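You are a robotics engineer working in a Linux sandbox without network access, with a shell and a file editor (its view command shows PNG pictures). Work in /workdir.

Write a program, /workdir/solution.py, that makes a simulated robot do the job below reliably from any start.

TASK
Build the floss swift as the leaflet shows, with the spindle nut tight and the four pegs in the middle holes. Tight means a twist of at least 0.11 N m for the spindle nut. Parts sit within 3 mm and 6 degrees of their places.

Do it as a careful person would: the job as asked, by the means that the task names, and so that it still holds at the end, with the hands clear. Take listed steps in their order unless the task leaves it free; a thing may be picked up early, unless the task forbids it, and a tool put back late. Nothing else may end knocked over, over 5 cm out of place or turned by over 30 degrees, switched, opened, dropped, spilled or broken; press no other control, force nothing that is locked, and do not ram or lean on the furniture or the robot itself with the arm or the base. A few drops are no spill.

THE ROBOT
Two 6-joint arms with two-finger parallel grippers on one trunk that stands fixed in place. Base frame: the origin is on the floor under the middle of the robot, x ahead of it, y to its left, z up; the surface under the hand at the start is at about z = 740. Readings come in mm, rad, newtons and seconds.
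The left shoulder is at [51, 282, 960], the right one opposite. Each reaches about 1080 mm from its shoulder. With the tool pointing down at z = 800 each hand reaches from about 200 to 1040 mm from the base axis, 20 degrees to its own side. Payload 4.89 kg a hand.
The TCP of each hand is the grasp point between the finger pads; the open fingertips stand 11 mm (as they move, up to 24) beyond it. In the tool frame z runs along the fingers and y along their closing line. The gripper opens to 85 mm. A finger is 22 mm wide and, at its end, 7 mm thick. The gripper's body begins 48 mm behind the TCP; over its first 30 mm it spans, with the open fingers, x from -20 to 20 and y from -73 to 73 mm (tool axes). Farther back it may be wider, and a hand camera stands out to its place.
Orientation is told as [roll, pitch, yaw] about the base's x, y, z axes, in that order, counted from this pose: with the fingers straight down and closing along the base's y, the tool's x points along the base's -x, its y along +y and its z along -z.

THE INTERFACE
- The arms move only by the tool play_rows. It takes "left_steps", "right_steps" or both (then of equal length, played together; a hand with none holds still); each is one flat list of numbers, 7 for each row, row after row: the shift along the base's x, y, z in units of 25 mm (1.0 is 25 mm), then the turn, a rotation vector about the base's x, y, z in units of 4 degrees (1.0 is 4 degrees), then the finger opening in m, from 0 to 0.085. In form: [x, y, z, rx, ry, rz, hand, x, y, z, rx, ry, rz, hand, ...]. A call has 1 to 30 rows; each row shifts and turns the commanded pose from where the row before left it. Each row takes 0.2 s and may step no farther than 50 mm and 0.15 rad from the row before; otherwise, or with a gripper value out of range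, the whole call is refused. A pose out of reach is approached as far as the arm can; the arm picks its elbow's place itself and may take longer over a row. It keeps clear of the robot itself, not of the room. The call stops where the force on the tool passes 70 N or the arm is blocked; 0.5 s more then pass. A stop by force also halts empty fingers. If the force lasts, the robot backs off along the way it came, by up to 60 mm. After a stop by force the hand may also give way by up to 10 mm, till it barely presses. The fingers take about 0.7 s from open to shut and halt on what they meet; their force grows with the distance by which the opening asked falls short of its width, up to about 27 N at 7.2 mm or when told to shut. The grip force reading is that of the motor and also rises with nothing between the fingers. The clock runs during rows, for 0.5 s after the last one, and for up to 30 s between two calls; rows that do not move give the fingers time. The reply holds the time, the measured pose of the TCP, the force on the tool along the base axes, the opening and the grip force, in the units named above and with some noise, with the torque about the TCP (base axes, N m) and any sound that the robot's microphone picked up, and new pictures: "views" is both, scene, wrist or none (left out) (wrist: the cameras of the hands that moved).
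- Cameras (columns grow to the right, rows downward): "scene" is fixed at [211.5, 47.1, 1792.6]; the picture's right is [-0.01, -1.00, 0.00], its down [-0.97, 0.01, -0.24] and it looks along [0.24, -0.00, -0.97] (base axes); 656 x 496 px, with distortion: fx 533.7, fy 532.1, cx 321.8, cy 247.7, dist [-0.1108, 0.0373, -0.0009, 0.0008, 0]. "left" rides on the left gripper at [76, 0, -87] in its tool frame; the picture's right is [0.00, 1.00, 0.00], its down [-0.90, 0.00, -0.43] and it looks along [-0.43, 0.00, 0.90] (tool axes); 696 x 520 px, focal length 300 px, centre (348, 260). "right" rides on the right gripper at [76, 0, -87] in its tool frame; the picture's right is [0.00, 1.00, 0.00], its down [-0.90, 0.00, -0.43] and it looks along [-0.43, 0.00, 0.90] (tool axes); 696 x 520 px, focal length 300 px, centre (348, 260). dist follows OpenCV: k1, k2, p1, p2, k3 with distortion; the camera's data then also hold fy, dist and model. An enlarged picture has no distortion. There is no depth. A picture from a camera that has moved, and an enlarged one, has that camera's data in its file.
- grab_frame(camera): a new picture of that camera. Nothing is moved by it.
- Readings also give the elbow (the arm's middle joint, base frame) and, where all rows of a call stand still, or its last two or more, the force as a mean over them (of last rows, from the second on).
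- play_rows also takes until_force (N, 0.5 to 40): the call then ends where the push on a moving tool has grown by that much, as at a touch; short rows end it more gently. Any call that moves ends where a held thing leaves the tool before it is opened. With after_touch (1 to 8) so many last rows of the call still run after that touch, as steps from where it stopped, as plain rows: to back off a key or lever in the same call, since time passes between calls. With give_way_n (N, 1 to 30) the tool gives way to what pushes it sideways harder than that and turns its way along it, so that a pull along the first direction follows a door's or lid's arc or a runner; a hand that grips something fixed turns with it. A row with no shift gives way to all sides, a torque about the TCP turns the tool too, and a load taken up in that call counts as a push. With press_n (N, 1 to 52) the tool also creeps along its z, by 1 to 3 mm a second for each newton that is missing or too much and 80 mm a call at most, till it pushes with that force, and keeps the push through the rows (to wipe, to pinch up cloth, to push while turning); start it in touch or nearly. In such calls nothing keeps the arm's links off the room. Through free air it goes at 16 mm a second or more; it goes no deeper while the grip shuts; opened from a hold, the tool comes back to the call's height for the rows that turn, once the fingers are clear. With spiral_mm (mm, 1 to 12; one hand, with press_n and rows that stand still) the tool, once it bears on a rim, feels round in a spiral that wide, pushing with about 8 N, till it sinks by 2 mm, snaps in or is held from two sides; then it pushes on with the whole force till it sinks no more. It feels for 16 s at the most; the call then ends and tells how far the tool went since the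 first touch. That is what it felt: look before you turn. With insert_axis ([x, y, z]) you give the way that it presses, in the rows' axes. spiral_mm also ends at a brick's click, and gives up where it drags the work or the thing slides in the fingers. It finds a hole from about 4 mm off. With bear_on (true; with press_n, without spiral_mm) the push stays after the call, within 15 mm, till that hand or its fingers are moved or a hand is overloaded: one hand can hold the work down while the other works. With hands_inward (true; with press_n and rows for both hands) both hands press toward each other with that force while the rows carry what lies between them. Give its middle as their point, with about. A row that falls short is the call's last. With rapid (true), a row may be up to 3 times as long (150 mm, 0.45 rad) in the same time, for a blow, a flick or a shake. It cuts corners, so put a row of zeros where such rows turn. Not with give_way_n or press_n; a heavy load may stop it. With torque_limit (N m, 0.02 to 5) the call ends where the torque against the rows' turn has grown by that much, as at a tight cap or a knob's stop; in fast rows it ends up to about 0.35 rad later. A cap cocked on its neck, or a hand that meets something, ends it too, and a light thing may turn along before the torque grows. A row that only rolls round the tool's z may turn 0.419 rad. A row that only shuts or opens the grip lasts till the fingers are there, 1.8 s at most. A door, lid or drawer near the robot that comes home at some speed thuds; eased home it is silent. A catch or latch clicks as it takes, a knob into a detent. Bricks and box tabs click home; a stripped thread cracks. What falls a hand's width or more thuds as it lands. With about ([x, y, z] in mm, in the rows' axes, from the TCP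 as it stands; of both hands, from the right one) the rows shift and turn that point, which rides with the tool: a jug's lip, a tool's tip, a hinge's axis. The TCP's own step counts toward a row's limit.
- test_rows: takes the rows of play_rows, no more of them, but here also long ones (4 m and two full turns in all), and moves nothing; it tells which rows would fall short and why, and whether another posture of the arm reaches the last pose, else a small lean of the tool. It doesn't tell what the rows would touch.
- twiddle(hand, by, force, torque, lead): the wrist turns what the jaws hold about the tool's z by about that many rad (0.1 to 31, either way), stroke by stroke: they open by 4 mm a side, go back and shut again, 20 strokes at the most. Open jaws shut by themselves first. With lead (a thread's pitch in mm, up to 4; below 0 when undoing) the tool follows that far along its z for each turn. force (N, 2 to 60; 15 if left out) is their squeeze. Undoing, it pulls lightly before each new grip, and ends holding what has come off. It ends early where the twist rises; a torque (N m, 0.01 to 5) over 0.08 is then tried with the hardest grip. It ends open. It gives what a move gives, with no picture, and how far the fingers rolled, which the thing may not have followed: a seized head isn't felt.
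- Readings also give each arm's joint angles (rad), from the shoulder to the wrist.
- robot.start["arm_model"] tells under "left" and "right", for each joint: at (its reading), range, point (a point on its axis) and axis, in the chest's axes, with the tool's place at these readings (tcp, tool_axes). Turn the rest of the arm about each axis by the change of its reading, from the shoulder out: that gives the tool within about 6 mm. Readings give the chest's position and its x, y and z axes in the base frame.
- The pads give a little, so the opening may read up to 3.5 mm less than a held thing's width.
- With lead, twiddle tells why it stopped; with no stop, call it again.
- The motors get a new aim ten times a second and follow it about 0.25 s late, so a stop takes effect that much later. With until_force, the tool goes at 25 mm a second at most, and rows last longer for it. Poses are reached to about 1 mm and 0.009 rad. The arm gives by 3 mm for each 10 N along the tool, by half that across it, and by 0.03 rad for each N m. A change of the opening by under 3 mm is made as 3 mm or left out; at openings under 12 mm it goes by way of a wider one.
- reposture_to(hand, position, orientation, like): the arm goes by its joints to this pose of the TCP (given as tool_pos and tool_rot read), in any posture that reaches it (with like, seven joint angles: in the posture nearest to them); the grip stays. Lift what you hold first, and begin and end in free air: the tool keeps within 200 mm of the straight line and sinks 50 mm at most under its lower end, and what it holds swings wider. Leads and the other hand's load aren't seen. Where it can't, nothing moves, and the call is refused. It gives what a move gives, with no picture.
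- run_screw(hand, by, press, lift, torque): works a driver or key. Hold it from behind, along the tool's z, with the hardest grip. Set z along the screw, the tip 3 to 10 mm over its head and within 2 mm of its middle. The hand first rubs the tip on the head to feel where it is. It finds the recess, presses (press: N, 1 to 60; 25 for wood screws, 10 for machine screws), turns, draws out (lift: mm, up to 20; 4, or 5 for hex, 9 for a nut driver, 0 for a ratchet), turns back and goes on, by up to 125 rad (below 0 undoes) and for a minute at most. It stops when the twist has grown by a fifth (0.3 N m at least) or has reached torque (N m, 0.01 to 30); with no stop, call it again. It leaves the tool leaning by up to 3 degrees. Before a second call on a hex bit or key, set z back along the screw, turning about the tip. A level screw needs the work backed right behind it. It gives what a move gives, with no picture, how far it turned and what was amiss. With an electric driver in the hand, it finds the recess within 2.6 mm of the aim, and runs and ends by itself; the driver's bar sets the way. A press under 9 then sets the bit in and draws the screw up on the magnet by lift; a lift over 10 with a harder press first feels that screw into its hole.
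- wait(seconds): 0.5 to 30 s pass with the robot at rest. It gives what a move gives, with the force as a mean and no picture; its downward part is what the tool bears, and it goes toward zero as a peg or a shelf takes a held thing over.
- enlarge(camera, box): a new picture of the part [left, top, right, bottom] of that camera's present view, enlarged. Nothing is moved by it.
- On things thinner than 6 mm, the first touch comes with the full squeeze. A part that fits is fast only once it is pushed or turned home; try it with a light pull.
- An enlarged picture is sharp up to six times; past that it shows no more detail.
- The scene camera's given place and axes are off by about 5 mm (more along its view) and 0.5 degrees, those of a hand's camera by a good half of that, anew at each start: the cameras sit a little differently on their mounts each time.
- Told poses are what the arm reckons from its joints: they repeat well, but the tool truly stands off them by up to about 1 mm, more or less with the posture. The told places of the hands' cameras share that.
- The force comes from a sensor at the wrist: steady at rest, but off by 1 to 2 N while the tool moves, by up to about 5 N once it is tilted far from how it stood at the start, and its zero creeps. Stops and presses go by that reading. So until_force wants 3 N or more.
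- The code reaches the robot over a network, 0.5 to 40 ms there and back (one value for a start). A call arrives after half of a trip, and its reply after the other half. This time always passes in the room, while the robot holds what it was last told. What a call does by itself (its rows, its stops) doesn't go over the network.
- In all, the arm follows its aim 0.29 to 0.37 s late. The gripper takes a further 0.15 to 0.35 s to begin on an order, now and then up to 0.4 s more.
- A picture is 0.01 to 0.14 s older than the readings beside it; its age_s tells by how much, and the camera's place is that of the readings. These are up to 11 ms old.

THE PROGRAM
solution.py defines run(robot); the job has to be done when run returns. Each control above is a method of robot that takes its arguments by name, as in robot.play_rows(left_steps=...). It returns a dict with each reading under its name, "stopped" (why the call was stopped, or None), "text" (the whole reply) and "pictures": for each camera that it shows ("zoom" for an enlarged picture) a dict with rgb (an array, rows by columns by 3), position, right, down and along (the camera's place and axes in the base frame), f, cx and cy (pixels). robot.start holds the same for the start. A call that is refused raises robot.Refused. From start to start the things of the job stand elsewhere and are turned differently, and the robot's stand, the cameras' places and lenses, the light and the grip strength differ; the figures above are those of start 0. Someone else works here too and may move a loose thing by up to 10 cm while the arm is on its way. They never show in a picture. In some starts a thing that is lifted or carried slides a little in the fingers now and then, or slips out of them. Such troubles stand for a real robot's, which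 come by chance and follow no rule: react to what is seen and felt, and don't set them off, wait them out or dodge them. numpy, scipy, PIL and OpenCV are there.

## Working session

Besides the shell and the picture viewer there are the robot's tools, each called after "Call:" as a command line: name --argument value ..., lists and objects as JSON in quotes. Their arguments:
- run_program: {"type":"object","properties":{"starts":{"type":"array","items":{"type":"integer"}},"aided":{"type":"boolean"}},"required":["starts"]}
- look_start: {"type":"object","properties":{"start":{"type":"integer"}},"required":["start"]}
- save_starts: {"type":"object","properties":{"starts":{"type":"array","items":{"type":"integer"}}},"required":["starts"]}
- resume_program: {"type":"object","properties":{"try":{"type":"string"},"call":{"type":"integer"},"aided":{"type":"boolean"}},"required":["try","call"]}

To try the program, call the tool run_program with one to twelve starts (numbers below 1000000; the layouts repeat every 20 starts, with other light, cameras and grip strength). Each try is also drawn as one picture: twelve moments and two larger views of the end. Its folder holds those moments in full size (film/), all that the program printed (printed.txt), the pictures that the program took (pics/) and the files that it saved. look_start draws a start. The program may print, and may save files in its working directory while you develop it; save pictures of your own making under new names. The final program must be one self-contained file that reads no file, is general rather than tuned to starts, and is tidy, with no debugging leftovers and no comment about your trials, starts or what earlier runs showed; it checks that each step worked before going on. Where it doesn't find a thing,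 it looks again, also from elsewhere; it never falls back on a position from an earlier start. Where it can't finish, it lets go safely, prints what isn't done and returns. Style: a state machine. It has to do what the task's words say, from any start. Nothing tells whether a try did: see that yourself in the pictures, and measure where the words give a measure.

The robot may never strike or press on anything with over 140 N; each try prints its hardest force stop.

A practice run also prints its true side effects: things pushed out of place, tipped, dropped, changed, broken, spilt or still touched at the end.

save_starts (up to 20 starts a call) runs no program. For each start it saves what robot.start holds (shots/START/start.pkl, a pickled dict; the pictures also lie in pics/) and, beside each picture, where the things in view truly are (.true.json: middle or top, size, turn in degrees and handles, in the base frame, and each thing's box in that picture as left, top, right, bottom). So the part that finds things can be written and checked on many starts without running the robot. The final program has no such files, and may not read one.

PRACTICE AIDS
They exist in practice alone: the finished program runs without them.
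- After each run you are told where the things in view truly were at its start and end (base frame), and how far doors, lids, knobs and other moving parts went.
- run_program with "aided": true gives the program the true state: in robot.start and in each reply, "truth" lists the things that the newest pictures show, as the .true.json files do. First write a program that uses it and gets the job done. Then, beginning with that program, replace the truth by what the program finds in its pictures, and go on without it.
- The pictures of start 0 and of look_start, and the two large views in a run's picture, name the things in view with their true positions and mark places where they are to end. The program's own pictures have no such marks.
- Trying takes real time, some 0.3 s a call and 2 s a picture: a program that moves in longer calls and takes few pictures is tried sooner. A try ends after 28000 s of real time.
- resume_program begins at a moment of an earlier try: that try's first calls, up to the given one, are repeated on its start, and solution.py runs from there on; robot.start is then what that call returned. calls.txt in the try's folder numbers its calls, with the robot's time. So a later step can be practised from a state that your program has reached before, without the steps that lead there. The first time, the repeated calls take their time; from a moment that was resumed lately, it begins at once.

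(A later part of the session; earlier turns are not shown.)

Call:
run_program --starts '[2010,2011,2012,2013,2014,2015,2016,2017,2018,2019]'

```text
start 2010: the program ran to its end; ended at 525 s after 438 calls; force stops 0; side effects: none; picture: runs/056_start2010/film.png
truly, at the start (base frame, mm): cross foot middle [495.0, 195.0, 758.0], turned 0.0 degrees; wooden hub middle [392.0, -345.0, 764.0], turned 55.0 degrees; nylon washer middle [490.0, -275.0, 760.0], turned -90.0 degrees; nylon washer middle [570.0, -275.0, 760.0], turned -90.0 degrees; swift arm middle [503.0, 265.0, 757.0], turned 0.0 degrees; swift arm middle [503.0, 330.0, 757.0], turned 0.0 degrees; swift peg middle [405.0, -195.0, 790.0], turned -90.0 degrees; swift peg middle [465.0, -195.0, 790.0], turned -90.0 degrees; swift peg middle [525.0, -195.0, 790.0], turned -90.0 degrees; swift peg middle [585.0, -195.0, 790.0], turned -90.0 degrees; spindle nut middle [444.0, -278.0, 756.0], turned -139.0 degrees; spindle foot middle [500.0, 0.0, 791.0], turned -90.0 degrees; swift leaflet middle [816.0, -55.0, 873.0], turned -94.0 degrees; floss swift board middle [495.0, 0.0, 752.0], turned -90.0 degrees; folded teal t-shirt middle [540.0, -724.0, 771.0], turned -89.0 degrees; folded teal t-shirt middle [550.0, -720.0, 750.0], turned -91.0 degrees
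truly, at the end (base frame, mm): cross foot middle [501.0, 1.0, 758.0], turned 0.0 degrees; wooden hub middle [502.0, 1.0, 782.0], turned 52.0 degrees; nylon washer middle [502.0, 1.0, 820.0], turned -89.0 degrees; swift arm middle [501.0, 1.0, 810.0], turned 90.0 degrees; swift arm middle [502.0, 1.0, 810.0], turned 0.0 degrees; swift peg middle [403.0, 0.0, 843.0], turned -180.0 degrees; swift peg middle [501.0, 99.0, 843.0], turned -90.0 degrees; swift peg middle [502.0, -98.0, 843.0], turned -89.0 degrees; swift peg middle [600.0, 1.0, 843.0], turned -180.0 degrees; spindle nut middle [501.0, 1.0, 831.0], turned -138.0 degrees; folded teal t-shirt middle [540.0, -724.0, 771.0], turned -89.0 degrees; folded teal t-shirt middle [550.0, -720.0, 750.0], turned -91.0 degrees
The floss swift is built.

start 2011: the program ran to its end; ended at 621 s after 510 calls; force stops 0; side effects: none; picture: runs/056_start2011/film.png
truly, at the start (base frame, mm): cross foot middle [545.0, 195.0, 758.0], turned 0.0 degrees; wooden hub middle [558.0, -395.0, 755.0], turned -147.0 degrees; nylon washer middle [540.0, -275.0, 760.0], turned -90.0 degrees; nylon washer middle [620.0, -275.0, 760.0], turned -90.0 degrees; swift arm middle [558.0, 394.0, 748.0], turned -177.0 degrees; swift arm middle [553.0, 330.0, 757.0], turned 0.0 degrees; swift peg middle [455.0, -195.0, 790.0], turned -90.0 degrees; swift peg middle [515.0, -195.0, 790.0], turned -90.0 degrees; swift peg middle [575.0, -195.0, 790.0], turned -90.0 degrees; swift peg middle [635.0, -195.0, 790.0], turned -90.0 degrees; spindle nut middle [425.0, -368.0, 756.0], turned 78.0 degrees; spindle foot middle [550.0, 0.0, 791.0], turned -90.0 degrees; floss swift board middle [545.0, 0.0, 752.0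], turned -90.0 degrees; swift leaflet middle [825.0, 14.0, 873.0], turned -90.0 degrees; teal t-shirt middle [965.0, -556.0, 768.0], its own corners (two of the hem, then the upper outer ends) [[902.0, -538.0, 742.0], [931.0, -625.0, 742.0], [961.0, -652.0, 741.0], [921.0, -474.0, 741.0]], the middle of its top edge [1065.0, -577.0, 742.0], 20% lying open; folded teal t-shirt middle [590.0, -725.0, 771.0], turned -89.0 degrees
truly, at the end (base frame, mm): cross foot middle [552.0, -2.0, 758.0], turned 1.0 degrees; wooden hub middle [552.0, -2.0, 782.0], turned 155.0 degrees; nylon washer middle [552.0, -1.0, 820.0], turned -76.0 degrees; swift arm middle [552.0, -1.0, 810.0], turned -89.0 degrees; swift arm middle [552.0, -1.0, 810.0], turned 1.0 degrees; swift peg middle [454.0, -3.0, 843.0], turned -179.0 degrees; swift peg middle [550.0, 97.0, 843.0], turned -89.0 degrees; swift peg middle [553.0, -99.0, 843.0], turned -89.0 degrees; swift peg middle [650.0, 1.0, 843.0], turned -179.0 degrees; spindle nut middle [552.0, -2.0, 831.0], turned 78.0 degrees; folded teal t-shirt middle [590.0, -725.0, 771.0], turned -89.0 degrees; folded teal t-shirt middle [600.0, -721.0, 750.0], turned -91.0 degrees
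cross foot: stopped in row 5 (left hand): the held thing left the tool; the commanded pose is now the measured one
cross foot: stopped in row 5 (left hand): the held thing left the tool; the commanded pose is now the measured one
The floss swift is built.

start 2012: the program ran to its end; ended at 565 s after 479 calls; force stops 0; side effects: none; picture: runs/056_start2012/film.png
truly, at the start (base frame, mm): cross foot middle [445.0, 345.0, 758.0], turned 0.0 degrees; wooden hub middle [624.0, -117.0, 755.0], turned 128.0 degrees; nylon washer middle [440.0, -125.0, 760.0], turned -90.0 degrees; nylon washer middle [520.0, -125.0, 760.0], turned -90.0 degrees; swift arm middle [453.0, 415.0, 757.0], turned 0.0 degrees; swift arm middle [453.0, 480.0, 757.0], turned 0.0 degrees; swift peg middle [355.0, -45.0, 790.0], turned -90.0 degrees; swift peg middle [415.0, -45.0, 790.0], turned -90.0 degrees; swift peg middle [475.0, -45.0, 790.0], turned -90.0 degrees; swift peg middle [535.0, -45.0, 790.0], turned -90.0 degrees; spindle nut middle [347.0, -161.0, 756.0], turned 90.0 degrees; swift leaflet middle [783.0, 123.0, 873.0], turned -85.0 degrees; spindle foot middle [450.0, 150.0, 791.0], turned -90.0 degrees; floss swift board middle [445.0, 150.0, 752.0], turned -90.0 degrees
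truly, at the end (base frame, mm): cross foot middle [451.0, 150.0, 758.0], turned 0.0 degrees; wooden hub middle [452.0, 150.0, 782.0], turned 129.0 degrees; nylon washer middle [452.0, 150.0, 820.0], turned -89.0 degrees; swift arm middle [451.0, 150.0, 810.0], turned -90.0 degrees; swift arm middle [452.0, 150.0, 810.0], turned 0.0 degrees; swift peg middle [353.0, 150.0, 843.0], turned 0.0 degrees; swift peg middle [452.0, 249.0, 843.0], turned -90.0 degrees; swift peg middle [451.0, 52.0, 843.0], turned -90.0 degrees; swift peg middle [550.0, 150.0, 843.0], turned 0.0 degrees; spindle nut middle [452.0, 150.0, 831.0], turned 79.0 degrees; folded teal t-shirt middle [490.0, -575.0, 771.0], turned -89.0 degrees; folded teal t-shirt middle [500.0, -571.0, 750.0], turned -91.0 degrees
lower arm: stopped in row 4 (left hand): the held thing left the tool; the commanded pose is now the measured one
The floss swift is built.

start 2013: the program ran to its end; ended at 625 s after 526 calls; force stops 0; side effects: none; picture: runs/056_start2013/film.png
truly, at the start (base frame, mm): cross foot middle [395.0, 245.0, 758.0], turned 0.0 degrees; wooden hub middle [497.0, -338.0, 760.0], turned 136.0 degrees; nylon washer middle [390.0, -225.0, 760.0], turned -90.0 degrees; nylon washer middle [470.0, -225.0, 760.0], turned -90.0 degrees; swift arm middle [403.0, 315.0, 757.0], turned 0.0 degrees; swift arm middle [403.0, 380.0, 757.0], turned 0.0 degrees; swift peg middle [305.0, -145.0, 790.0], turned -90.0 degrees; swift peg middle [365.0, -145.0, 790.0], turned -90.0 degrees; swift peg middle [425.0, -145.0, 790.0], turned -90.0 degrees; swift peg middle [485.0, -145.0, 790.0], turned -90.0 degrees; spindle nut middle [339.0, -254.0, 756.0], turned -142.0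 degrees; swift leaflet middle [698.0, 155.0, 873.0], turned -97.0 degrees; spindle foot middle [400.0, 50.0, 791.0], turned -90.0 degrees; floss swift board middle [395.0, 50.0, 752.0], turned -90.0 degrees; teal t-shirt middle [815.0, -506.0, 768.0], its own corners (two of the hem, then the upper outer ends) [[752.0, -488.0, 742.0], [781.0, -575.0, 742.0], [811.0, -602.0, 741.0], [771.0, -424.0, 741.0]], the middle of its top edge [915.0, -527.0, 742.0], 20% lying open
truly, at the end (base frame, mm): cross foot middle [401.0, 50.0, 758.0], turned 1.0 degrees; wooden hub middle [402.0, 50.0, 782.0], turned -135.0 degrees; nylon washer middle [402.0, 50.0, 820.0], turned -77.0 degrees; swift arm middle [402.0, 50.0, 810.0], turned -89.0 degrees; swift arm middle [402.0, 50.0, 810.0], turned 1.0 degrees; swift peg middle [303.0, 49.0, 843.0], turned -170.0 degrees; swift peg middle [401.0, 148.0, 843.0], turned -89.0 degrees; swift peg middle [402.0, -48.0, 843.0], turned -89.0 degrees; swift peg middle [500.0, 51.0, 843.0], turned -179.0 degrees; spindle nut middle [401.0, 50.0, 831.0], turned -157.0 degrees; folded teal t-shirt middle [440.0, -675.0, 771.0], turned -89.0 degrees; folded teal t-shirt middle [450.0, -671.0, 750.0], turned -91.0 degrees
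lower arm: stopped in row 5 (left hand): the held thing left the tool; the commanded pose is now the measured one
The floss swift is built.

start 2014: the program ran to its end; ended at 550 s after 459 calls; force stops 0; side effects: none; picture: runs/056_start2014/film.png
truly, at the start (base frame, mm): cross foot middle [595.0, 295.0, 758.0], turned 0.0 degrees; wooden hub middle [456.0, -244.0, 764.0], turned -4.0 degrees; nylon washer middle [590.0, -175.0, 760.0], turned -90.0 degrees; nylon washer middle [670.0, -175.0, 760.0], turned -90.0 degrees; swift arm middle [603.0, 515.0, 748.0], turned 5.0 degrees; swift arm middle [603.0, 430.0, 757.0], turned 0.0 degrees; swift peg middle [505.0, -95.0, 790.0], turned -90.0 degrees; swift peg middle [565.0, -95.0, 790.0], turned -90.0 degrees; swift peg middle [625.0, -95.0, 790.0], turned -90.0 degrees; swift peg middle [685.0, -95.0, 790.0], turned -90.0 degrees; spindle nut middle [524.0, -167.0, 756.0], turned 18.0 degrees; spindle foot middle [600.0, 100.0, 791.0], turned -90.0 degrees; floss swift board middle [595.0, 100.0, 752.0], turned -90.0 degrees
truly, at the end (base frame, mm): cross foot middle [600.0, 100.0, 758.0], turned 0.0 degrees; wooden hub middle [600.0, 100.0, 782.0], turned -6.0 degrees; nylon washer middle [600.0, 100.0, 820.0], turned -90.0 degrees; swift arm middle [600.0, 100.0, 810.0], turned 91.0 degrees; swift arm middle [600.0, 100.0, 810.0], turned 0.0 degrees; swift peg middle [502.0, 100.0, 843.0], turned -180.0 degrees; swift peg middle [599.0, 198.0, 843.0], turned -90.0 degrees; swift peg middle [601.0, 2.0, 843.0], turned -89.0 degrees; swift peg middle [698.0, 101.0, 843.0], turned -180.0 degrees; spindle nut middle [600.0, 100.0, 831.0], turned 32.0 degrees;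 folded teal t-shirt middle [640.0, -625.0, 771.0], turned -89.0 degrees; folded teal t-shirt middle [650.0, -621.0, 750.0], turned -91.0 degrees
The floss swift is built.

start 2015: the program ran to its end; ended at 511 s after 429 calls; force stops 0; side effects: none; picture: runs/056_start2015/film.png
truly, at the start (base frame, mm): cross foot middle [395.0, 345.0, 758.0], turned 0.0 degrees; wooden hub middle [511.0, -187.0, 764.0], turned 67.0 degrees; nylon washer middle [390.0, -125.0, 760.0], turned -90.0 degrees; nylon washer middle [470.0, -125.0, 760.0], turned -90.0 degrees; swift arm middle [403.0, 415.0, 757.0], turned 0.0 degrees; swift arm middle [403.0, 480.0, 757.0], turned 0.0 degrees; swift peg middle [305.0, -45.0, 790.0], turned -90.0 degrees; swift peg middle [365.0, -45.0, 790.0], turned -90.0 degrees; swift peg middle [425.0, -45.0, 790.0], turned -90.0 degrees; swift peg middle [485.0, -45.0, 790.0], turned -90.0 degrees; spindle nut middle [310.0, -215.0, 756.0], turned -159.0 degrees; swift leaflet middle [708.0, 234.0, 873.0], turned -100.0 degrees; spindle foot middle [400.0, 150.0, 791.0], turned -90.0 degrees; floss swift board middle [395.0, 150.0, 752.0], turned -90.0 degrees
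truly, at the end (base frame, mm): cross foot middle [399.0, 151.0, 758.0], turned 0.0 degrees; wooden hub middle [399.0, 150.0, 782.0], turned 66.0 degrees; nylon washer middle [399.0, 151.0, 820.0], turned -90.0 degrees; swift arm middle [399.0, 151.0, 810.0], turned 90.0 degrees; swift arm middle [399.0, 151.0, 810.0], turned 1.0 degrees; swift peg middle [301.0, 150.0, 843.0], turned 1.0 degrees; swift peg middle [398.0, 249.0, 843.0], turned -90.0 degrees; swift peg middle [400.0, 53.0, 843.0], turned -89.0 degrees; swift peg middle [497.0, 152.0, 843.0], turned -179.0 degrees; spindle nut middle [399.0, 151.0, 831.0], turned -160.0 degrees; folded teal t-shirt middle [440.0, -575.0, 771.0], turned -89.0 degrees; folded teal t-shirt middle [450.0, -571.0, 750.0], turned -91.0 degrees
The floss swift is built.

start 2016: the program ran to its end; ended at 545 s after 446 calls; force stops 0; side effects: none; picture: runs/056_start2016/film.png
truly, at the start (base frame, mm): cross foot middle [595.0, 245.0, 758.0], turned 0.0 degrees; wooden hub middle [455.0, -279.0, 764.0], turned -157.0 degrees; nylon washer middle [590.0, -225.0, 760.0], turned -90.0 degrees; nylon washer middle [670.0, -225.0, 760.0], turned -90.0 degrees; swift arm middle [603.0, 315.0, 757.0], turned 0.0 degrees; swift arm middle [603.0, 380.0, 757.0], turned 0.0 degrees; swift peg middle [505.0, -145.0, 790.0], turned -90.0 degrees; swift peg middle [565.0, -145.0, 790.0], turned -90.0 degrees; swift peg middle [625.0, -145.0, 790.0], turned -90.0 degrees; swift peg middle [685.0, -145.0, 790.0], turned -90.0 degrees; spindle nut middle [523.0, -349.0, 747.0], turned -90.0 degrees; spindle foot middle [600.0, 50.0, 791.0], turned -90.0 degrees; floss swift board middle [595.0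, 50.0, 752.0], turned -90.0 degrees
truly, at the end (base frame, mm): cross foot middle [600.0, 50.0, 758.0], turned -1.0 degrees; wooden hub middle [600.0, 49.0, 782.0], turned -157.0 degrees; nylon washer middle [600.0, 50.0, 820.0], turned -89.0 degrees; swift arm middle [600.0, 50.0, 810.0], turned 90.0 degrees; swift arm middle [600.0, 50.0, 810.0], turned -1.0 degrees; swift peg middle [502.0, 51.0, 843.0], turned -3.0 degrees; swift peg middle [601.0, 148.0, 843.0], turned -91.0 degrees; swift peg middle [599.0, -48.0, 843.0], turned -91.0 degrees; swift peg middle [698.0, 48.0, 843.0], turned 0.0 degrees; spindle nut middle [600.0, 50.0, 831.0], turned -151.0 degrees; folded teal t-shirt middle [640.0, -675.0, 771.0], turned -89.0 degrees; folded teal t-shirt middle [650.0, -671.0, 750.0], turned -91.0 degrees
The floss swift is built.

start 2017: the program ran to its end; ended at 616 s after 536 calls; force stops 0; side effects: none; picture: runs/056_start2017/film.png
truly, at the start (base frame, mm): cross foot middle [695.0, 245.0, 758.0], turned 0.0 degrees; wooden hub middle [845.0, -256.0, 764.0], turned 88.0 degrees; nylon washer middle [690.0, -225.0, 760.0], turned -90.0 degrees; nylon washer middle [770.0, -225.0, 760.0], turned -90.0 degrees; swift arm middle [703.0, 315.0, 757.0], turned 0.0 degrees; swift arm middle [703.0, 380.0, 757.0], turned 0.0 degrees; swift peg middle [605.0, -145.0, 790.0], turned -90.0 degrees; swift peg middle [665.0, -145.0, 790.0], turned -90.0 degrees; swift peg middle [725.0, -145.0, 790.0], turned -90.0 degrees; swift peg middle [785.0, -145.0, 790.0], turned -90.0 degrees; spindle nut middle [576.0, -344.0, 747.0], turned -20.0 degrees; spindle foot middle [700.0, 50.0, 791.0], turned -90.0 degrees; floss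 swift board middle [695.0, 50.0, 752.0], turned -90.0 degrees; swift leaflet middle [981.0, 135.0, 873.0], turned -92.0 degrees
truly, at the end (base frame, mm): cross foot middle [701.0, 49.0, 758.0], turned 0.0 degrees; wooden hub middle [701.0, 49.0, 782.0], turned 88.0 degrees; nylon washer middle [701.0, 49.0, 820.0], turned -90.0 degrees; swift arm middle [701.0, 49.0, 810.0], turned 90.0 degrees; swift arm middle [701.0, 49.0, 810.0], turned 0.0 degrees; swift peg middle [701.0, -49.0, 843.0], turned -90.0 degrees; swift peg middle [603.0, 48.0, 843.0], turned 0.0 degrees; swift peg middle [701.0, 147.0, 843.0], turned -91.0 degrees; swift peg middle [799.0, 49.0, 843.0], turned -180.0 degrees; spindle nut middle [701.0, 49.0, 831.0], turned -92.0 degrees; folded teal t-shirt middle [740.0, -675.0, 771.0], turned -89.0 degrees; folded teal t-shirt middle [750.0, -671.0, 750.0], turned -91.0 degrees
The floss swift is built.

start 2018: the program ran to its end; ended at 627 s after 526 calls; force stops 0; side effects: none; picture: runs/056_start2018/film.png
truly, at the start (base frame, mm): cross foot middle [445.0, 345.0, 758.0], turned 0.0 degrees; wooden hub middle [390.0, -96.0, 764.0], turned 95.0 degrees; nylon washer middle [440.0, -125.0, 760.0], turned -90.0 degrees; nylon washer middle [520.0, -125.0, 760.0], turned -90.0 degrees; swift arm middle [453.0, 415.0, 757.0], turned 0.0 degrees; swift arm middle [453.0, 480.0, 757.0], turned 0.0 degrees; swift peg middle [355.0, -45.0, 790.0], turned -90.0 degrees; swift peg middle [415.0, -45.0, 790.0], turned -90.0 degrees; swift peg middle [475.0, -45.0, 790.0], turned -90.0 degrees; swift peg middle [535.0, -45.0, 790.0], turned -90.0 degrees; spindle nut middle [344.0, -215.0, 756.0], turned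 0.0 degrees; swift leaflet middle [778.0, 74.0, 873.0], turned -104.0 degrees; spindle foot middle [450.0, 150.0, 791.0], turned -90.0 degrees; floss swift board middle [445.0, 150.0, 752.0], turned -90.0 degrees
truly, at the end (base frame, mm): cross foot middle [451.0, 150.0, 758.0], turned -1.0 degrees; wooden hub middle [452.0, 150.0, 782.0], turned 21.0 degrees; nylon washer middle [451.0, 150.0, 820.0], turned -90.0 degrees; swift arm middle [452.0, 150.0, 810.0], turned -90.0 degrees; swift arm middle [452.0, 150.0, 810.0], turned 0.0 degrees; swift peg middle [354.0, 151.0, 843.0], turned 179.0 degrees; swift peg middle [452.0, 248.0, 843.0], turned -91.0 degrees; swift peg middle [451.0, 52.0, 843.0], turned -78.0 degrees; swift peg middle [550.0, 149.0, 843.0], turned 10.0 degrees; spindle nut middle [451.0, 150.0, 831.0], turned -1.0 degrees; folded teal t-shirt middle [490.0, -575.0, 771.0], turned -89.0 degrees; folded teal t-shirt middle [500.0, -571.0, 750.0], turned -91.0 degrees
cross foot: stopped in row 13 (left hand): the held thing left the tool; the commanded pose is now the measured one
The floss swift is built.

start 2019: the program ran to its end; ended at 653 s after 551 calls; force stops 0; side effects: none; picture: runs/056_start2019/film.png
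truly, at the start (base frame, mm): cross foot middle [395.0, 245.0, 758.0], turned 0.0 degrees; wooden hub middle [528.0, -234.0, 764.0], turned 87.0 degrees; nylon washer middle [390.0, -225.0, 760.0], turned -90.0 degrees; nylon washer middle [470.0, -225.0, 760.0], turned -90.0 degrees; swift arm middle [403.0, 315.0, 757.0], turned 0.0 degrees; swift arm middle [403.0, 380.0, 757.0], turned 0.0 degrees; swift peg middle [305.0, -145.0, 790.0], turned -90.0 degrees; swift peg middle [365.0, -145.0, 790.0], turned -90.0 degrees; swift peg middle [425.0, -145.0, 790.0], turned -90.0 degrees; swift peg middle [485.0, -145.0, 790.0], turned -90.0 degrees; spindle nut middle [244.0, -234.0, 756.0], turned 17.0 degrees; swift leaflet middle [734.0, 2.0, 873.0], turned -108.0 degrees; teal t-shirt middle [815.0, -506.0, 768.0], its own corners (two of the hem, then the upper outer ends) [[752.0, -488.0, 742.0], [781.0, -575.0, 742.0], [811.0, -602.0, 741.0], [771.0, -424.0, 741.0]], the middle of its top edge [915.0, -527.0, 742.0], 20% lying open; spindle foot middle [400.0, 50.0, 791.0], turned -90.0 degrees; floss swift board middle [395.0, 50.0, 752.0], turned -90.0 degrees
truly, at the end (base frame, mm): cross foot middle [400.0, 51.0, 758.0], turned -1.0 degrees; wooden hub middle [400.0, 51.0, 782.0], turned 84.0 degrees; nylon washer middle [400.0, 51.0, 820.0], turned -90.0 degrees; swift arm middle [400.0, 51.0, 810.0], turned 90.0 degrees; swift arm middle [400.0, 51.0, 810.0], turned 0.0 degrees; swift peg middle [302.0, 52.0, 843.0], turned 11.0 degrees; swift peg middle [401.0, 149.0, 843.0], turned -90.0 degrees; swift peg middle [400.0, -47.0, 843.0], turned -91.0 degrees; swift peg middle [499.0, 51.0, 843.0], turned -179.0 degrees; spindle nut middle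 [400.0, 51.0, 831.0], turned -102.0 degrees; folded teal t-shirt middle [440.0, -675.0, 771.0], turned -89.0 degrees; folded teal t-shirt middle [450.0, -671.0, 750.0], turned -91.0 degrees
spindle nut: stopped in row 9 (right hand): the held thing left the tool; the commanded pose is now the measured one
spindle nut: the spindle nut sat badly in the fingers and was put down
The floss swift is built.
```

```bash
cd /workdir && sed -n 620,1130p solution.py
```

```text
def stencils(shape, lying, group):
    """Level cuts through a shape: each one's height, and weights for its inside and its rim."""
    at = postures(shape, lying)[group][0]
    points, cuts = carry(at, shape.points), []
    xs, ys = (CELL * np.arange(-n, n + 1) for n in (np.abs(points[:, :2]).max(0) / CELL).astype(int) + 4)
    for height in (-20, 0, 20) if np.ptp(points[:, 2]) > 50 else (0,):
        grid = np.stack(np.meshgrid(xs, ys, height), -1).reshape(-1, 3)
        gap = shape.bulk.at(at).distances(grid).min(0).reshape(len(ys), len(xs))
        inside, rim = gap < 0, (gap > 4) & (gap < 10)
        cuts.append((height, np.float32(inside / inside.sum() - rim / rim.sum())))
    return cuts


def spots(view, shape, known, area, count):
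    """The places where a view's colours look most like the shape, with postures and scores."""
    alike = sum((thing.shape.bulk.at(thing.at) for thing in known if thing.shape.tint == shape.tint), Solids())
    shares = view.tinted(shape.tint, alike)
    reach = 1.25 * (view.eye[2] - TABLE_TOP)
    span = np.arange(-reach, reach, CELL)
    grid = np.stack(np.meshgrid(view.eye[0] + span, view.eye[1] + span, 0), -1)[:, :, 0]
    inside = area.distances(grid.reshape(-1, 3) + TABLE_TOP * Z).reshape(grid.shape[:2]) <= 0

    @lru_cache(maxsize=None)
    def ground(z):
        return cv2.split(view.read(grid + z * Z, shares) * view.covers(grid + z * Z, 0)[..., None])

    def likeness(z, weights):
        tinted, masked = ground(z)
        return cv2.filter2D(tinted, -1, weights) * (1 + cv2.filter2D(masked, -1, np.maximum(weights, 0)))

    for lying in (False, True) if shape is PEG else (False,):
        groups = postures(shape, lying)
        heights = [round(TABLE_TOP + 9 - carry(turns[0], shape.points)[:, 2].min()) for turns in groups]
        scores = np.array([np.mean([likeness(height + rise, weights)
                                    for rise, weights in stencils(shape, lying, group)], 0)
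                           for group, height in enumerate(heights)])
        score = scores.max(0) * inside
        for _ in range(count):
            row, column = np.unravel_index(score.argmax(), score.shape)
            if score[row, column] < (0.1 if shape.tint == 'white' else 0.4):
                break
            group = scores[:, row, column].argmax()
            place = grid[row, column] + heights[group] * Z
            yield place, groups[group], score[row, column]
            outline = carry(pose(place) @ groups[group][0], shape.points)[:, :2] - grid[0, 0, :2]
            outline = cv2.convexHull(np.int32(outline / CELL))
            cv2.fillConvexPoly(score, outline, 0)
            cv2.polylines(score, [outline], True, 0, 4)


def along_sight(eye, place, height):
    """The point at a height that looks the same as a place from the eye."""
    return eye + (place - eye) * (height - eye[2]) / (place[2] - eye[2])


def resting(eye, place, shape, turns, ground):
    """The poses along a line of sight in which the shape would be borne by the ground."""
    starts = []
    for top in np.unique(np.round(ground.tops())):
        poses = [nudged(turn, along_sight(eye, place, top + rest_height(shape, turn))) for turn in turns]
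        sole = carry(poses[0], shape.points) * (1, 1, 0) + top * Z
        below, above = ((ground.near(sole, 6).distances(sole + rise * Z) < 0).any(0).mean() for rise in (-3, 4))
        if below > above + 0.05 and above < 0.2:
            starts += poses
    return starts


def slanting(eye, place, shape, turns, ground):
    """The poses of a bar that leans on things on the board or lies on its side, with its ends on two lines of sight."""
    if ground.clearance(place[None]) > place[2] - TABLE_TOP - 2:
        return []
    starts, rises = [], place[2] + np.arange(0, 100, 16)
    for turn, first, second in product(turns, rises, rises):
        ends = [along_sight(eye, place + way * 110 * turn[:3, 0], rise) for way, rise in ((-1, first), (1, second))]
        at = pose(np.mean(ends, 0), swing(turn[:3, 0], unit(ends[1] - ends[0]))) @ turn
        if 0 < ground.clearance(np.linspace(*ends, 20)) < 28:
            starts += [at @ pose(turn=roll * DEGREE * X) for roll in range(-90, 90, 18)]
    return starts


def sightings(view, shape, known, area, count, lies):
    """The good fits of a shape in one view, each with a score."""
    others = solids_of(known)
    slack = (5, 5, 3, 8, 8, 1) if shape.is_round else LYING_FLAT if lies is resting else LYING_ANYHOW
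    enough = 0.7 if shape in BARS else 0.6 if shape.tint in ('wood', 'white') else 0.45
    for place, turns, score in spots(view, shape, known, area, count):
        starts = lies(view.eye, place, shape, turns, others + TABLE)
        if not starts:
            continue
        fit = match([view], shape, starts, 9.0, slack, others, 3 if lies is resting else 12)
        if shape in BARS and fit.merit < 0.85:
            starts = [fit.at @ pose(slide * X) @ side for slide in range(-36, 37, 9) for side in (pose(), OVER)]
            fit = max(fit, match([view], shape, starts, 5.0, slack, others), key=lambda fit: fit.merit)
        if fit.merit > enough:
            yield fit.merit + 0.6 * score, Thing(shape, fit.at)


def search(views, wanted, known, area):
    """Looks for the wanted shapes in an area, among the known things; gives those that it finds."""
    shapes, found = list(dict.fromkeys(wanted)), []
    rounds = [(shape, resting) for shape in shapes] + [(shape, slanting) for shape in shapes if shape in BARS]
    for shape, lies in sorted(rounds, key=lambda pair: pair[0].is_round):
        missing = wanted.count(shape) - sum(thing.shape is shape for thing in found)
        seen = [pair for view in views if missing
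                for pair in sightings(view, shape, known + found, area, missing + 2, lies)]
        for _, thing in sorted(seen, key=lambda pair: -pair[0]):
            if missing and solids_of(found).clearance(carry(thing.at, 0.6 * shape.points)) > -2:
                found.append(thing)
                missing -= 1
    return found


# ------------------------------------------------------------------------------------- hands

DOWN = pose(turn=np.pi * Y)
WIDE_OPEN = 85.0
ROLL_LIMIT = 2.75                   # of the last joint, to either side
BRISK, CARRYING, CREEPING = 45.0, 18.0, 3.0         # mm a row
TOUCH = 4.0                         # N


class Setback(Exception):
    """Something did not go as it should."""


def attitude(place, yaw, pitch=0.0):
    """A tool pose with the fingers down; a positive pitch raises the camera's side."""
    return pose(place, yaw * Z) @ DOWN @ pose(turn=pitch * Y)


def yaw_of(tool):
    return heading(nudged(tool, turn=swing(tool[:3, 2], -Z)) @ DOWN)


class Hand:
    """One arm with its gripper and camera. load is what it holds, posed in the tool frame."""

    def __init__(self, robot, name):
        self.robot, self.name, self.side = robot, name, 1 if name == 'left' else -1
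        self.mount, self.cast, self.load = CAMERA_MOUNT, np.zeros(3), None
        self.note(robot.start)
        self.aim, self.grip = self.tool, WIDE_OPEN

    def note(self, reply):
        place, angles, self.opening, self.force, self.torque = (
            reply[f'{self.name}_{key}']
            for key in ('tool_pos', 'tool_rot', 'opening', 'wrist_force', 'wrist_torque'))
        self.tool = pose(place, Rotation.from_euler('xyz', angles).as_rotvec()) @ DOWN

    @property
    def held(self):
        """The load where it now is."""
        return Thing(self.load.shape, self.tool @ self.load.at)

    def stretch(self, place):
        """The level way to a place from the axis on which the arm swings."""
        return place[:2] - (60, self.side * 420)

    def bearing(self, place):
        """The way in which the arm stretches out to a place."""
        x, y = self.stretch(place)
        return np.arctan2(y, x) + self.side * np.arcsin(132 / max(np.hypot(x, y), 140))

    def roll(self, tool):
        return wrap(yaw_of(tool) - self.bearing(tool[:3, 3]))

    def is_cramped(self, tool):
        """Whether the wrist would have to roll too far or come too near the shoulder."""
        return abs(self.roll(tool)) > ROLL_LIMIT or norm(self.stretch(carry(tool, -242 * Z))) < 275

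    def wrist(self, tool):
        """The middle of the joint at the end of the forearm."""
        across = level(self.bearing(tool[:3, 3]) + np.pi / 2)
        return carry(tool, -242 * Z) + 100 * unit(np.cross(across, tool[:3, 2]))

    def path(self, first, last, pace, spin=0.14):
        """Poses along a straight line, with the wrist rolling the way that its joint allows."""
        rolls = np.array([self.roll(first), self.roll(last)])
        tilts = np.array([swing(-Z, tool[:3, 2]) for tool in (first, last)])
        places = np.array([first[:3, 3], last[:3, 3]])
        yaws = rolls + [self.bearing(place) for place in places]
        turn = abs(yaws[1] - yaws[0]) * 1.03 + norm(tilts[1] - tilts[0])
        count = int(max(norm(places[1] - places[0]) / pace, turn / spin)) + 1
        shares = [np.array([1 - share, share]) for share in np.arange(1, count + 1) / count]
        return [pose(share @ places, share @ tilts) @ attitude((0, 0, 0), share @ yaws) for share in shares]

    def rows(self, poses):
        rows = [[*(last[:3, 3] - first[:3, 3]) / 25, *turn_between(first, last) / (4 * DEGREE), self.grip / 1000]
                for first, last in zip([self.aim] + poses, poses)]
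        return {f'{self.name}_steps': np.round(rows, 6).ravel().tolist()}

    def reaches(self, tool):
        poses = self.path(self.aim, tool, 80.0, 0.4)
        return 'every row is in reach' in self.robot.test_rows(**self.rows(poses))['text']

    def play(self, poses, **limits):
        """Goes through the poses; gives False if one of the limits ended that early."""
        for first in range(0, len(poses), 30):
            part = poses[first:first + 30]
            reply = self.robot.play_rows(**self.rows(part), **limits)
            self.note(reply)
            self.aim = self.tool if reply['stopped'] else part[-1]
            if reply['stopped']:
                if 'asked' not in reply['stopped']:
                    raise Setback(reply['stopped'])
                return False
        return True

    def move(self, *goals, pace=None):
        """Goes from goal to goal through free air, and comes to rest."""
        poses = [self.aim]
        for goal in goals:
            if not np.allclose(goal, poses[-1], atol=1e-3):
                poses += self.path(poses[-1], goal, pace or (CARRYING if self.load else BRISK)) + [goal]
        self.play(poses[1:])

    def reckon(self):
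        """Counts the next moves from where the tool really is."""
        self.aim = self.tool

    def steady(self, goal, point, window=(4 * X, 4 * Y)):
        """Brings a point that rides with the tool exactly to where it is in the goal pose.

        The arm rounds steps of under a millimetre, so each correction goes out and back. The window
        holds two directions, each divided by the miss that is allowed along it.
        """
        for share in (1, 0.8) + (0.5,) * 10:
            miss = point - carry(self.tool @ inverse(goal), point)
            if norm(window @ miss) < 1 and abs(miss[2]) < 1.5:
                break
            target = nudged(self.aim, share * miss)
            self.play([nudged(target, (1.7, 1.7, 2)), target])

    def feel(self, goal, force=TOUCH):
        """Creeps straight down to a goal's height until something is touched; gives what is left."""
        self.play(self.path(self.aim, raised(self.aim, goal[2, 3] - self.tool[2, 3]), CREEPING), until_force=force)
        return self.tool[2, 3] - goal[2, 3]

    def rest(self):
        """Stands still for a moment, which makes force and torque read as means."""
        self.note(self.robot.wait(seconds=0.5))

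    def set_fingers(self, opening):
        self.grip = min(opening, WIDE_OPEN)
        self.play([self.aim])

    def shut_on(self, width):
        """Shuts the fingers on something of that width, or else opens them again."""
        opening = self.grip
        self.set_fingers(0)
        if not -3.5 < self.opening - width < 2:
            self.set_fingers(opening)
            raise Setback('the fingers did not shut on the part')

    def take_on(self, thing):
        """Makes a thing the load; the fingers have centred it."""
        hold = inverse(self.tool) @ thing.at
        self.load = Thing(thing.shape, nudged(hold, -hold[1, 3] * Y))

    def let_go(self, opening):
        self.load = None
        self.set_fingers(opening)
        self.reckon()

    def look(self, points=None):
        """A new view, enlarged round the given points."""
        if points is None:
            picture = self.robot.grab_frame(camera=self.name)['pictures'][self.name]
        else:
            picture = self.enlarge(points)
        return View(picture, self.tool, self.mount, self.opening, self.cast)

    def enlarge(self, points):
        whole = self.robot.start['pictures'][self.name]
        size = np.array(whole['rgb'].shape[1::-1])
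        local = carry(inverse(self.tool @ self.mount), points)
        pixels = whole['f'] * local[:, :2] / np.maximum(local[:, 2:], 1) + (whole['cx'], whole['cy'])
        pixels = np.clip(pixels, 0, size)
        half = size / 2 * np.clip(((np.ptp(pixels, axis=0) + 40) / size).max(), 1 / 6, 0.98)
        middle = np.clip((pixels.min(0) + pixels.max(0)) / 2, half, size - half)
        corners = np.r_[middle - half, middle + half].round(2).tolist()
        return self.robot.enlarge(camera=self.name, box=corners)['pictures']['zoom']

    def calibrate(self):
        """Learns the camera's place and colour cast; gives whether the fingers were made out."""
        marks = np.concatenate(hand_marks(self.opening).edges)[:, :3]
        fit = calibrate(self.enlarge(carry(self.tool, marks)), self.opening)
        if fit.quality > 0.8:
            self.mount = fit.at
        self.cast = self.cast + self.look().cast()
        return fit.quality > 0.8


# ---------------------------------------------------------------------------------- planning

Choice = namedtuple('Choice', 'cost tool opening width')
AMPLE = 5.0                         # mm of room that are as good as any more
YAWS = np.arange(-180, 180, 15) * DEGREE
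MEETING_PLACE = (540, 0, TABLE_TOP + 370)


def room_for(hand, choice, obstacles, thing=Solids()):
    """The room that a hand has at a choice's pose and on its way straight down to it."""
    opened, shut = (carry(choice.tool, hand_points(round(gap))) for gap in (choice.opening, choice.width))
    if (hand.is_cramped(choice.tool) or obstacles.clearance(hand.wrist(choice.tool)[None], 70) < 70
            or obstacles.clearance(shut, 1.0) < 0.5):
        return 0.0
    around = (obstacles + thing).near(opened, 45)
    if around.clearance(opened, 1.0) < 0.5:
        return 0.0
    return min(around.clearance(opened + rise * Z, AMPLE) for rise in (AMPLE, 15, 28, 45))


def best_choice(hand, choices, obstacles, thing=Solids()):
    """The cheapest choice that leaves the hand room, if there is one."""
    best, worth = None, -np.inf
    for choice in sorted(choices, key=lambda choice: choice.cost):
        if AMPLE - choice.cost <= worth:
            break
        room = room_for(hand, choice, obstacles, thing)
        if room > 1 and room - choice.cost > worth and hand.reaches(choice.tool):
            best, worth = choice, room - choice.cost
    return best


def awkwardness(tool):
    """Grows as the camera turns away from the robot and as the tool leans."""
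    return abs(yaw_of(tool)) / 2 + lean(tool)


def across(side, distance):
    """The tool's pose at a distance along a bar, facing one side of it, with the camera over its middle."""
    way = np.sign(distance)
    return side @ pose(distance * X) @ np.diag([-way, way, -1, 1])


def bar_holds(bar, distances):
    """Ways to take a bar from a side that faces up, at best a broad one."""
    shape = bar.shape
    for quarter, (width, height) in enumerate([(shape.width, shape.height), (shape.height, shape.width)] * 2):
        side = bar.at @ pose(turn=quarter * 90 * DEGREE * X)
        for (rank, distance), way in product(enumerate(distances if side[2, 2] > 0.55 else ()), (-1, 1)):
            depths = height / 2 - np.array([2.5, 6.5, 9.5])
            yield 3 * (rank + quarter % 2), across(side, way * distance), width, depths


def round_holds(thing):
    """Ways to take a round thing across its axis, at best with the hand along that, from its top.

    The more askew it is taken, the more often it has to be put down and taken anew to get it upright.
    """
    shape, axis = thing.shape, thing.at[:3, 2]
    is_level, is_two_sided = lean(thing.at) < 8 * DEGREE, shape in TWO_SIDED
    is_upright = is_level and (axis[2] > 0 or is_two_sided)
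    middles, width, depths = {HUB: ([0], HUB.width, (7, 2)), WASHER: ([0], WASHER.width, (2.5, 1.2, -0.3)),
                              NUT: ([2], NUT.width, (5.5, 3.5, 1))}.get(shape, ([30], PEG.width, (14,)))
    for yaw in YAWS if is_level else np.arctan2(axis[1], axis[0]) + np.array([0, np.pi]):
        tilt = np.arctan2(-axis @ level(yaw), axis[2])
        along = np.clip(-wrap(tilt, np.pi) / DEGREE, -30, 50)
        for pitch in np.array((0, 12, 22, -15) if is_upright else (along, -30, -22, -10, 0, 20, 40)) * DEGREE:
            if shape is PEG and lean(thing.at) > 30 * DEGREE:
                middles, width = (6, 13, -18), 14.9
                depths = (np.array([6, 4.5, 3]) - 9.2 * abs(np.sin(pitch))) / np.cos(pitch)
            askew = wrap(tilt + pitch, np.pi if is_two_sided else 2 * np.pi)
            regrasps = sum(not low < askew / DEGREE < high for low, high in ((-32, 63), (-130, 162)))
            cost = 4 * abs(askew) + 6 * regrasps + 3 * (is_upright and pitch != 0)
            for rank, middle in enumerate(middles):
                yield cost + 3 * rank ** 2, attitude(carry(thing.at, middle * Z), yaw, pitch), width, depths


def grasps(holds):
    """Each hold at several depths, and with the fingers wide or close by the thing."""
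    for cost, middle, width, depths in holds:
        for rank, depth in enumerate(depths):
            for extra, spare, aside in ((0, 22, 0), (1, 11, 0), (1, 14, 5.3), (1, 14, -5.3)):
                tool = middle @ pose((0, aside, depth - fingertip(width)))
                yield Choice(cost + awkwardness(tool) + 1.5 * rank + extra, tool, width + spare, width)


def placings(hand, seat, width, radial=None):
    """Ways to bring a hand's load to a seat; radial is a line along which the fingers should open."""
    shape = hand.load.shape
    turns = [pose(turn=yaw * Z) for yaw in YAWS] if shape.is_round else [pose(), AROUND]
    if shape in TWO_SIDED:
        turns += [turn @ OVER for turn in turns]
    for turn in turns:
        tool = seat @ turn @ inverse(hand.load.at)
        cost = awkwardness(tool) + norm(turn_between(hand.aim, tool)) / 2 - 3 * tool[2, 0]
        if radial is not None:
            cost += 6 * norm(np.cross(radial, tool[:3, 1]))
        if -tool[2, 2] > np.cos((25 if shape is NUT else 66) * DEGREE):
            yield Choice(cost, tool, width + 13, width)


def layings(hand, places, obstacles):
    """Ways to put a hand's load down at some places so that it stays, at best the right way up."""
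    load = hand.load
    rests = {PEG: {90: 0}, NUT: {0: 0, 90: 3, 180: 6}}.get(load.shape, {0: 0, 180: 0})
    for pitch in np.arange(-30, 61, 5) * DEGREE:
        tilt = np.arccos(np.clip((attitude((0, 0, 0), 0, pitch) @ load.at)[2, 2], -1, 1)) / DEGREE
        cost = min(extra + (abs(tilt - rest) / 8) ** 2 for rest, extra in rests.items())
        for rank, place in enumerate(places if cost < 10 else []):
            for yaw in np.array([90, -90, 45, -45, 0]) * DEGREE:
                tool = attitude((0, 0, 0), yaw, pitch)
                points = carry(tool, load.points)
                tool = nudged(tool, place - points.mean(0) * (1, 1, 0) + (1 - points[:, 2].min()) * Z)
                if obstacles.clearance(carry(tool, load.points) + 10 * Z, 10) >= 10:
                    for drop in (0, 3, 6):
                        yield Choice(cost + rank / 2 + drop / 3 + abs(np.cos(yaw)), raised(tool, drop),
                                     hand.opening + 13, hand.opening)


def meeting(giver, top):
    """The tool poses in which one hand offers a bar and the other takes it from the side that is to be on top."""
    shape = giver.load.shape
    hold = across(top, np.copysign(52, top[0, 0])) @ pose((shape.height / 2 - 2.5 - fingertip(shape.width)) * Z)
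    roll = np.arctan2(-hold[1, 2], hold[2, 2])
    offer = (attitude(MEETING_PLACE, (90 * giver.side + np.copysign(45, roll)) * DEGREE)
             @ pose(turn=-roll / 2 * X) @ pose(-top[:3, 3]))
    return offer, offer @ hold


def way_out(thing, obstacles, front):
    """The level shift along a free path, behind the front, that gives a thing and a hand on it most room."""
    points, holds = thing.points, carry(thing.at, np.outer((0,) if thing.shape.is_round else (-70, 70), X))
    around = obstacles.only(obstacles.tops() > points[:, 2].min() + 3)
    least = min(around.clearance(points), 0) - 0.5

    def worth(way):
        for_hand = max(around.clearance(hold + way + np.outer((50, 80, 110), Z), 90) for hold in holds)
        is_blocked = any(around.clearance(points + share * way) < least for share in (0.1, 0.3, 0.6, 1))
        return around.clearance(points + way, 20) + for_hand - norm(way) / 4 - 100 * is_blocked

    ways = [distance * level(yaw) for distance in (20, 40, 60) for yaw in YAWS]
    return max((way for way in ways if way[0] > min(front - thing.place[0], -1)), key=worth)


def body_points(hand):
    """Points on a hand and its load, in the tool frame; empty fingers may have any opening."""
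    if hand.load:
        return np.r_[hand_points(round(hand.opening)), hand.load.points]
    return np.unique(np.concatenate([hand_points(opening) for opening in (0, 30, 60, 85)]), axis=0)


def is_clear(hand, tools, obstacles, margin):
    points = body_points(hand)
    return all(obstacles.clearance(carry(tool, points), margin) >= margin for tool in tools)


def route(hand, goal, obstacles):
    """Up, across and down to a goal, no higher than it takes to pass over everything."""
    ends = hand.aim, goal
    lowest = [carry(end, body_points(hand))[:, 2].min() for end in ends]
    for height in TABLE_TOP + np.arange(48, 400, 12):
        first, last = (raised(end, max(0, height - low)) for end, low in zip(ends, lowest))
        if is_clear(hand, [first] + hand.path(first, last, 25.0, 0.2), obstacles, 10):
            return first, last, goal
    raise Setback('there is no free way')


def viewpoint(hand, tool, marks, obstacles):
    """The pose moved aside just so far that neither hand nor load hides the marks."""
    blind = gripper(round(hand.opening)) + hand.load.solids
    for distance in (16, 26, 38, 50):
        for angle in np.array([180, 135, 225, 90, 270, 0]) * DEGREE:
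            aside = nudged(tool, distance * level(yaw_of(tool) + np.pi + angle))
            eye = carry(aside, hand.mount[:3, 3])
            if not blind.at(aside).hide(eye, marks, 1.5).any() and is_clear(hand, [aside], obstacles, 5):
                return aside
    return raised(tool, 25)


# ----------------------------------------------------------------------------------- the job

Step = namedtuple('Step', 'name shape base seat')
FOOT, CROSS, LOWER, UPPER, TOP = 'spindle foot', 'cross foot', 'lower arm', 'upper arm', 'spindle nut'
STEPS = [Step(CROSS, CROSS_FOOT, FOOT, CROSSWISE),
         Step('hub', HUB, FOOT, pose(24 * Z)),
         Step('lower washer', WASHER, FOOT, pose(41.5 * Z)),
         Step(LOWER, ARM, FOOT, pose(ARM_SEAT * Z)),
         Step(UPPER, ARM, LOWER, CROSSWISE),
         Step('upper washer', WASHER, FOOT, pose(62.5 * Z)),
         Step(TOP, NUT, FOOT, pose(73 * Z)),
         Step('first peg', PEG, UPPER, OVER @ pose((PEG_HOLE, 0, 33.5))),
         Step('second peg', PEG, UPPER, OVER @ pose((-PEG_HOLE, 0, 33.5))),
         Step('third peg', PEG, LOWER, pose((PEG_HOLE, 0, 33.5))),
         Step('fourth peg', PEG, LOWER, pose((-PEG_HOLE, 0, 33.5)))]
PEG_STEPS = STEPS[-4:]

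SURE = 0.52                         # merit of a fit that is believed
PATIENCE = 20                       # setbacks in one step before the job is given up
THREAD = 6.0                        # how far the nut runs down, at 1 mm a turn
BEARING = 4.5                       # how far the hand pushes down on the nut to keep the swift still
SNUG, TIGHT, TIGHT_ENOUGH = 0.1, 0.2, (0.175, 0.16, 0.135)      # N m
PEG_BIAS = 0.15                     # how far outward of its hole's middle a peg is aimed
PEG_STAGES = (1.1, 3.6, 6.0, 9.8, PEG_STEM - 0.2)               # depths at which a peg is looked at
LOOKOUTS = ((-35, 220, 280), (70, 250, 300), (-90, 480, 330), (60, 480, 330), (-130, 200, 330))


def sure_of(shape):
    """The merit to ask of a part that may lie anyhow; a bar's long edges fit in many wrong poses too."""
    return 0.6 if shape in BARS else SURE


class Builder:
    """The state machine: each state is a method that gives the next one."""

    def __init__(self, robot):
        self.robot = robot
        self.left, self.right = Hand(robot, 'left'), Hand(robot, 'right')
        self.hand = self.left                   # the one at work
```

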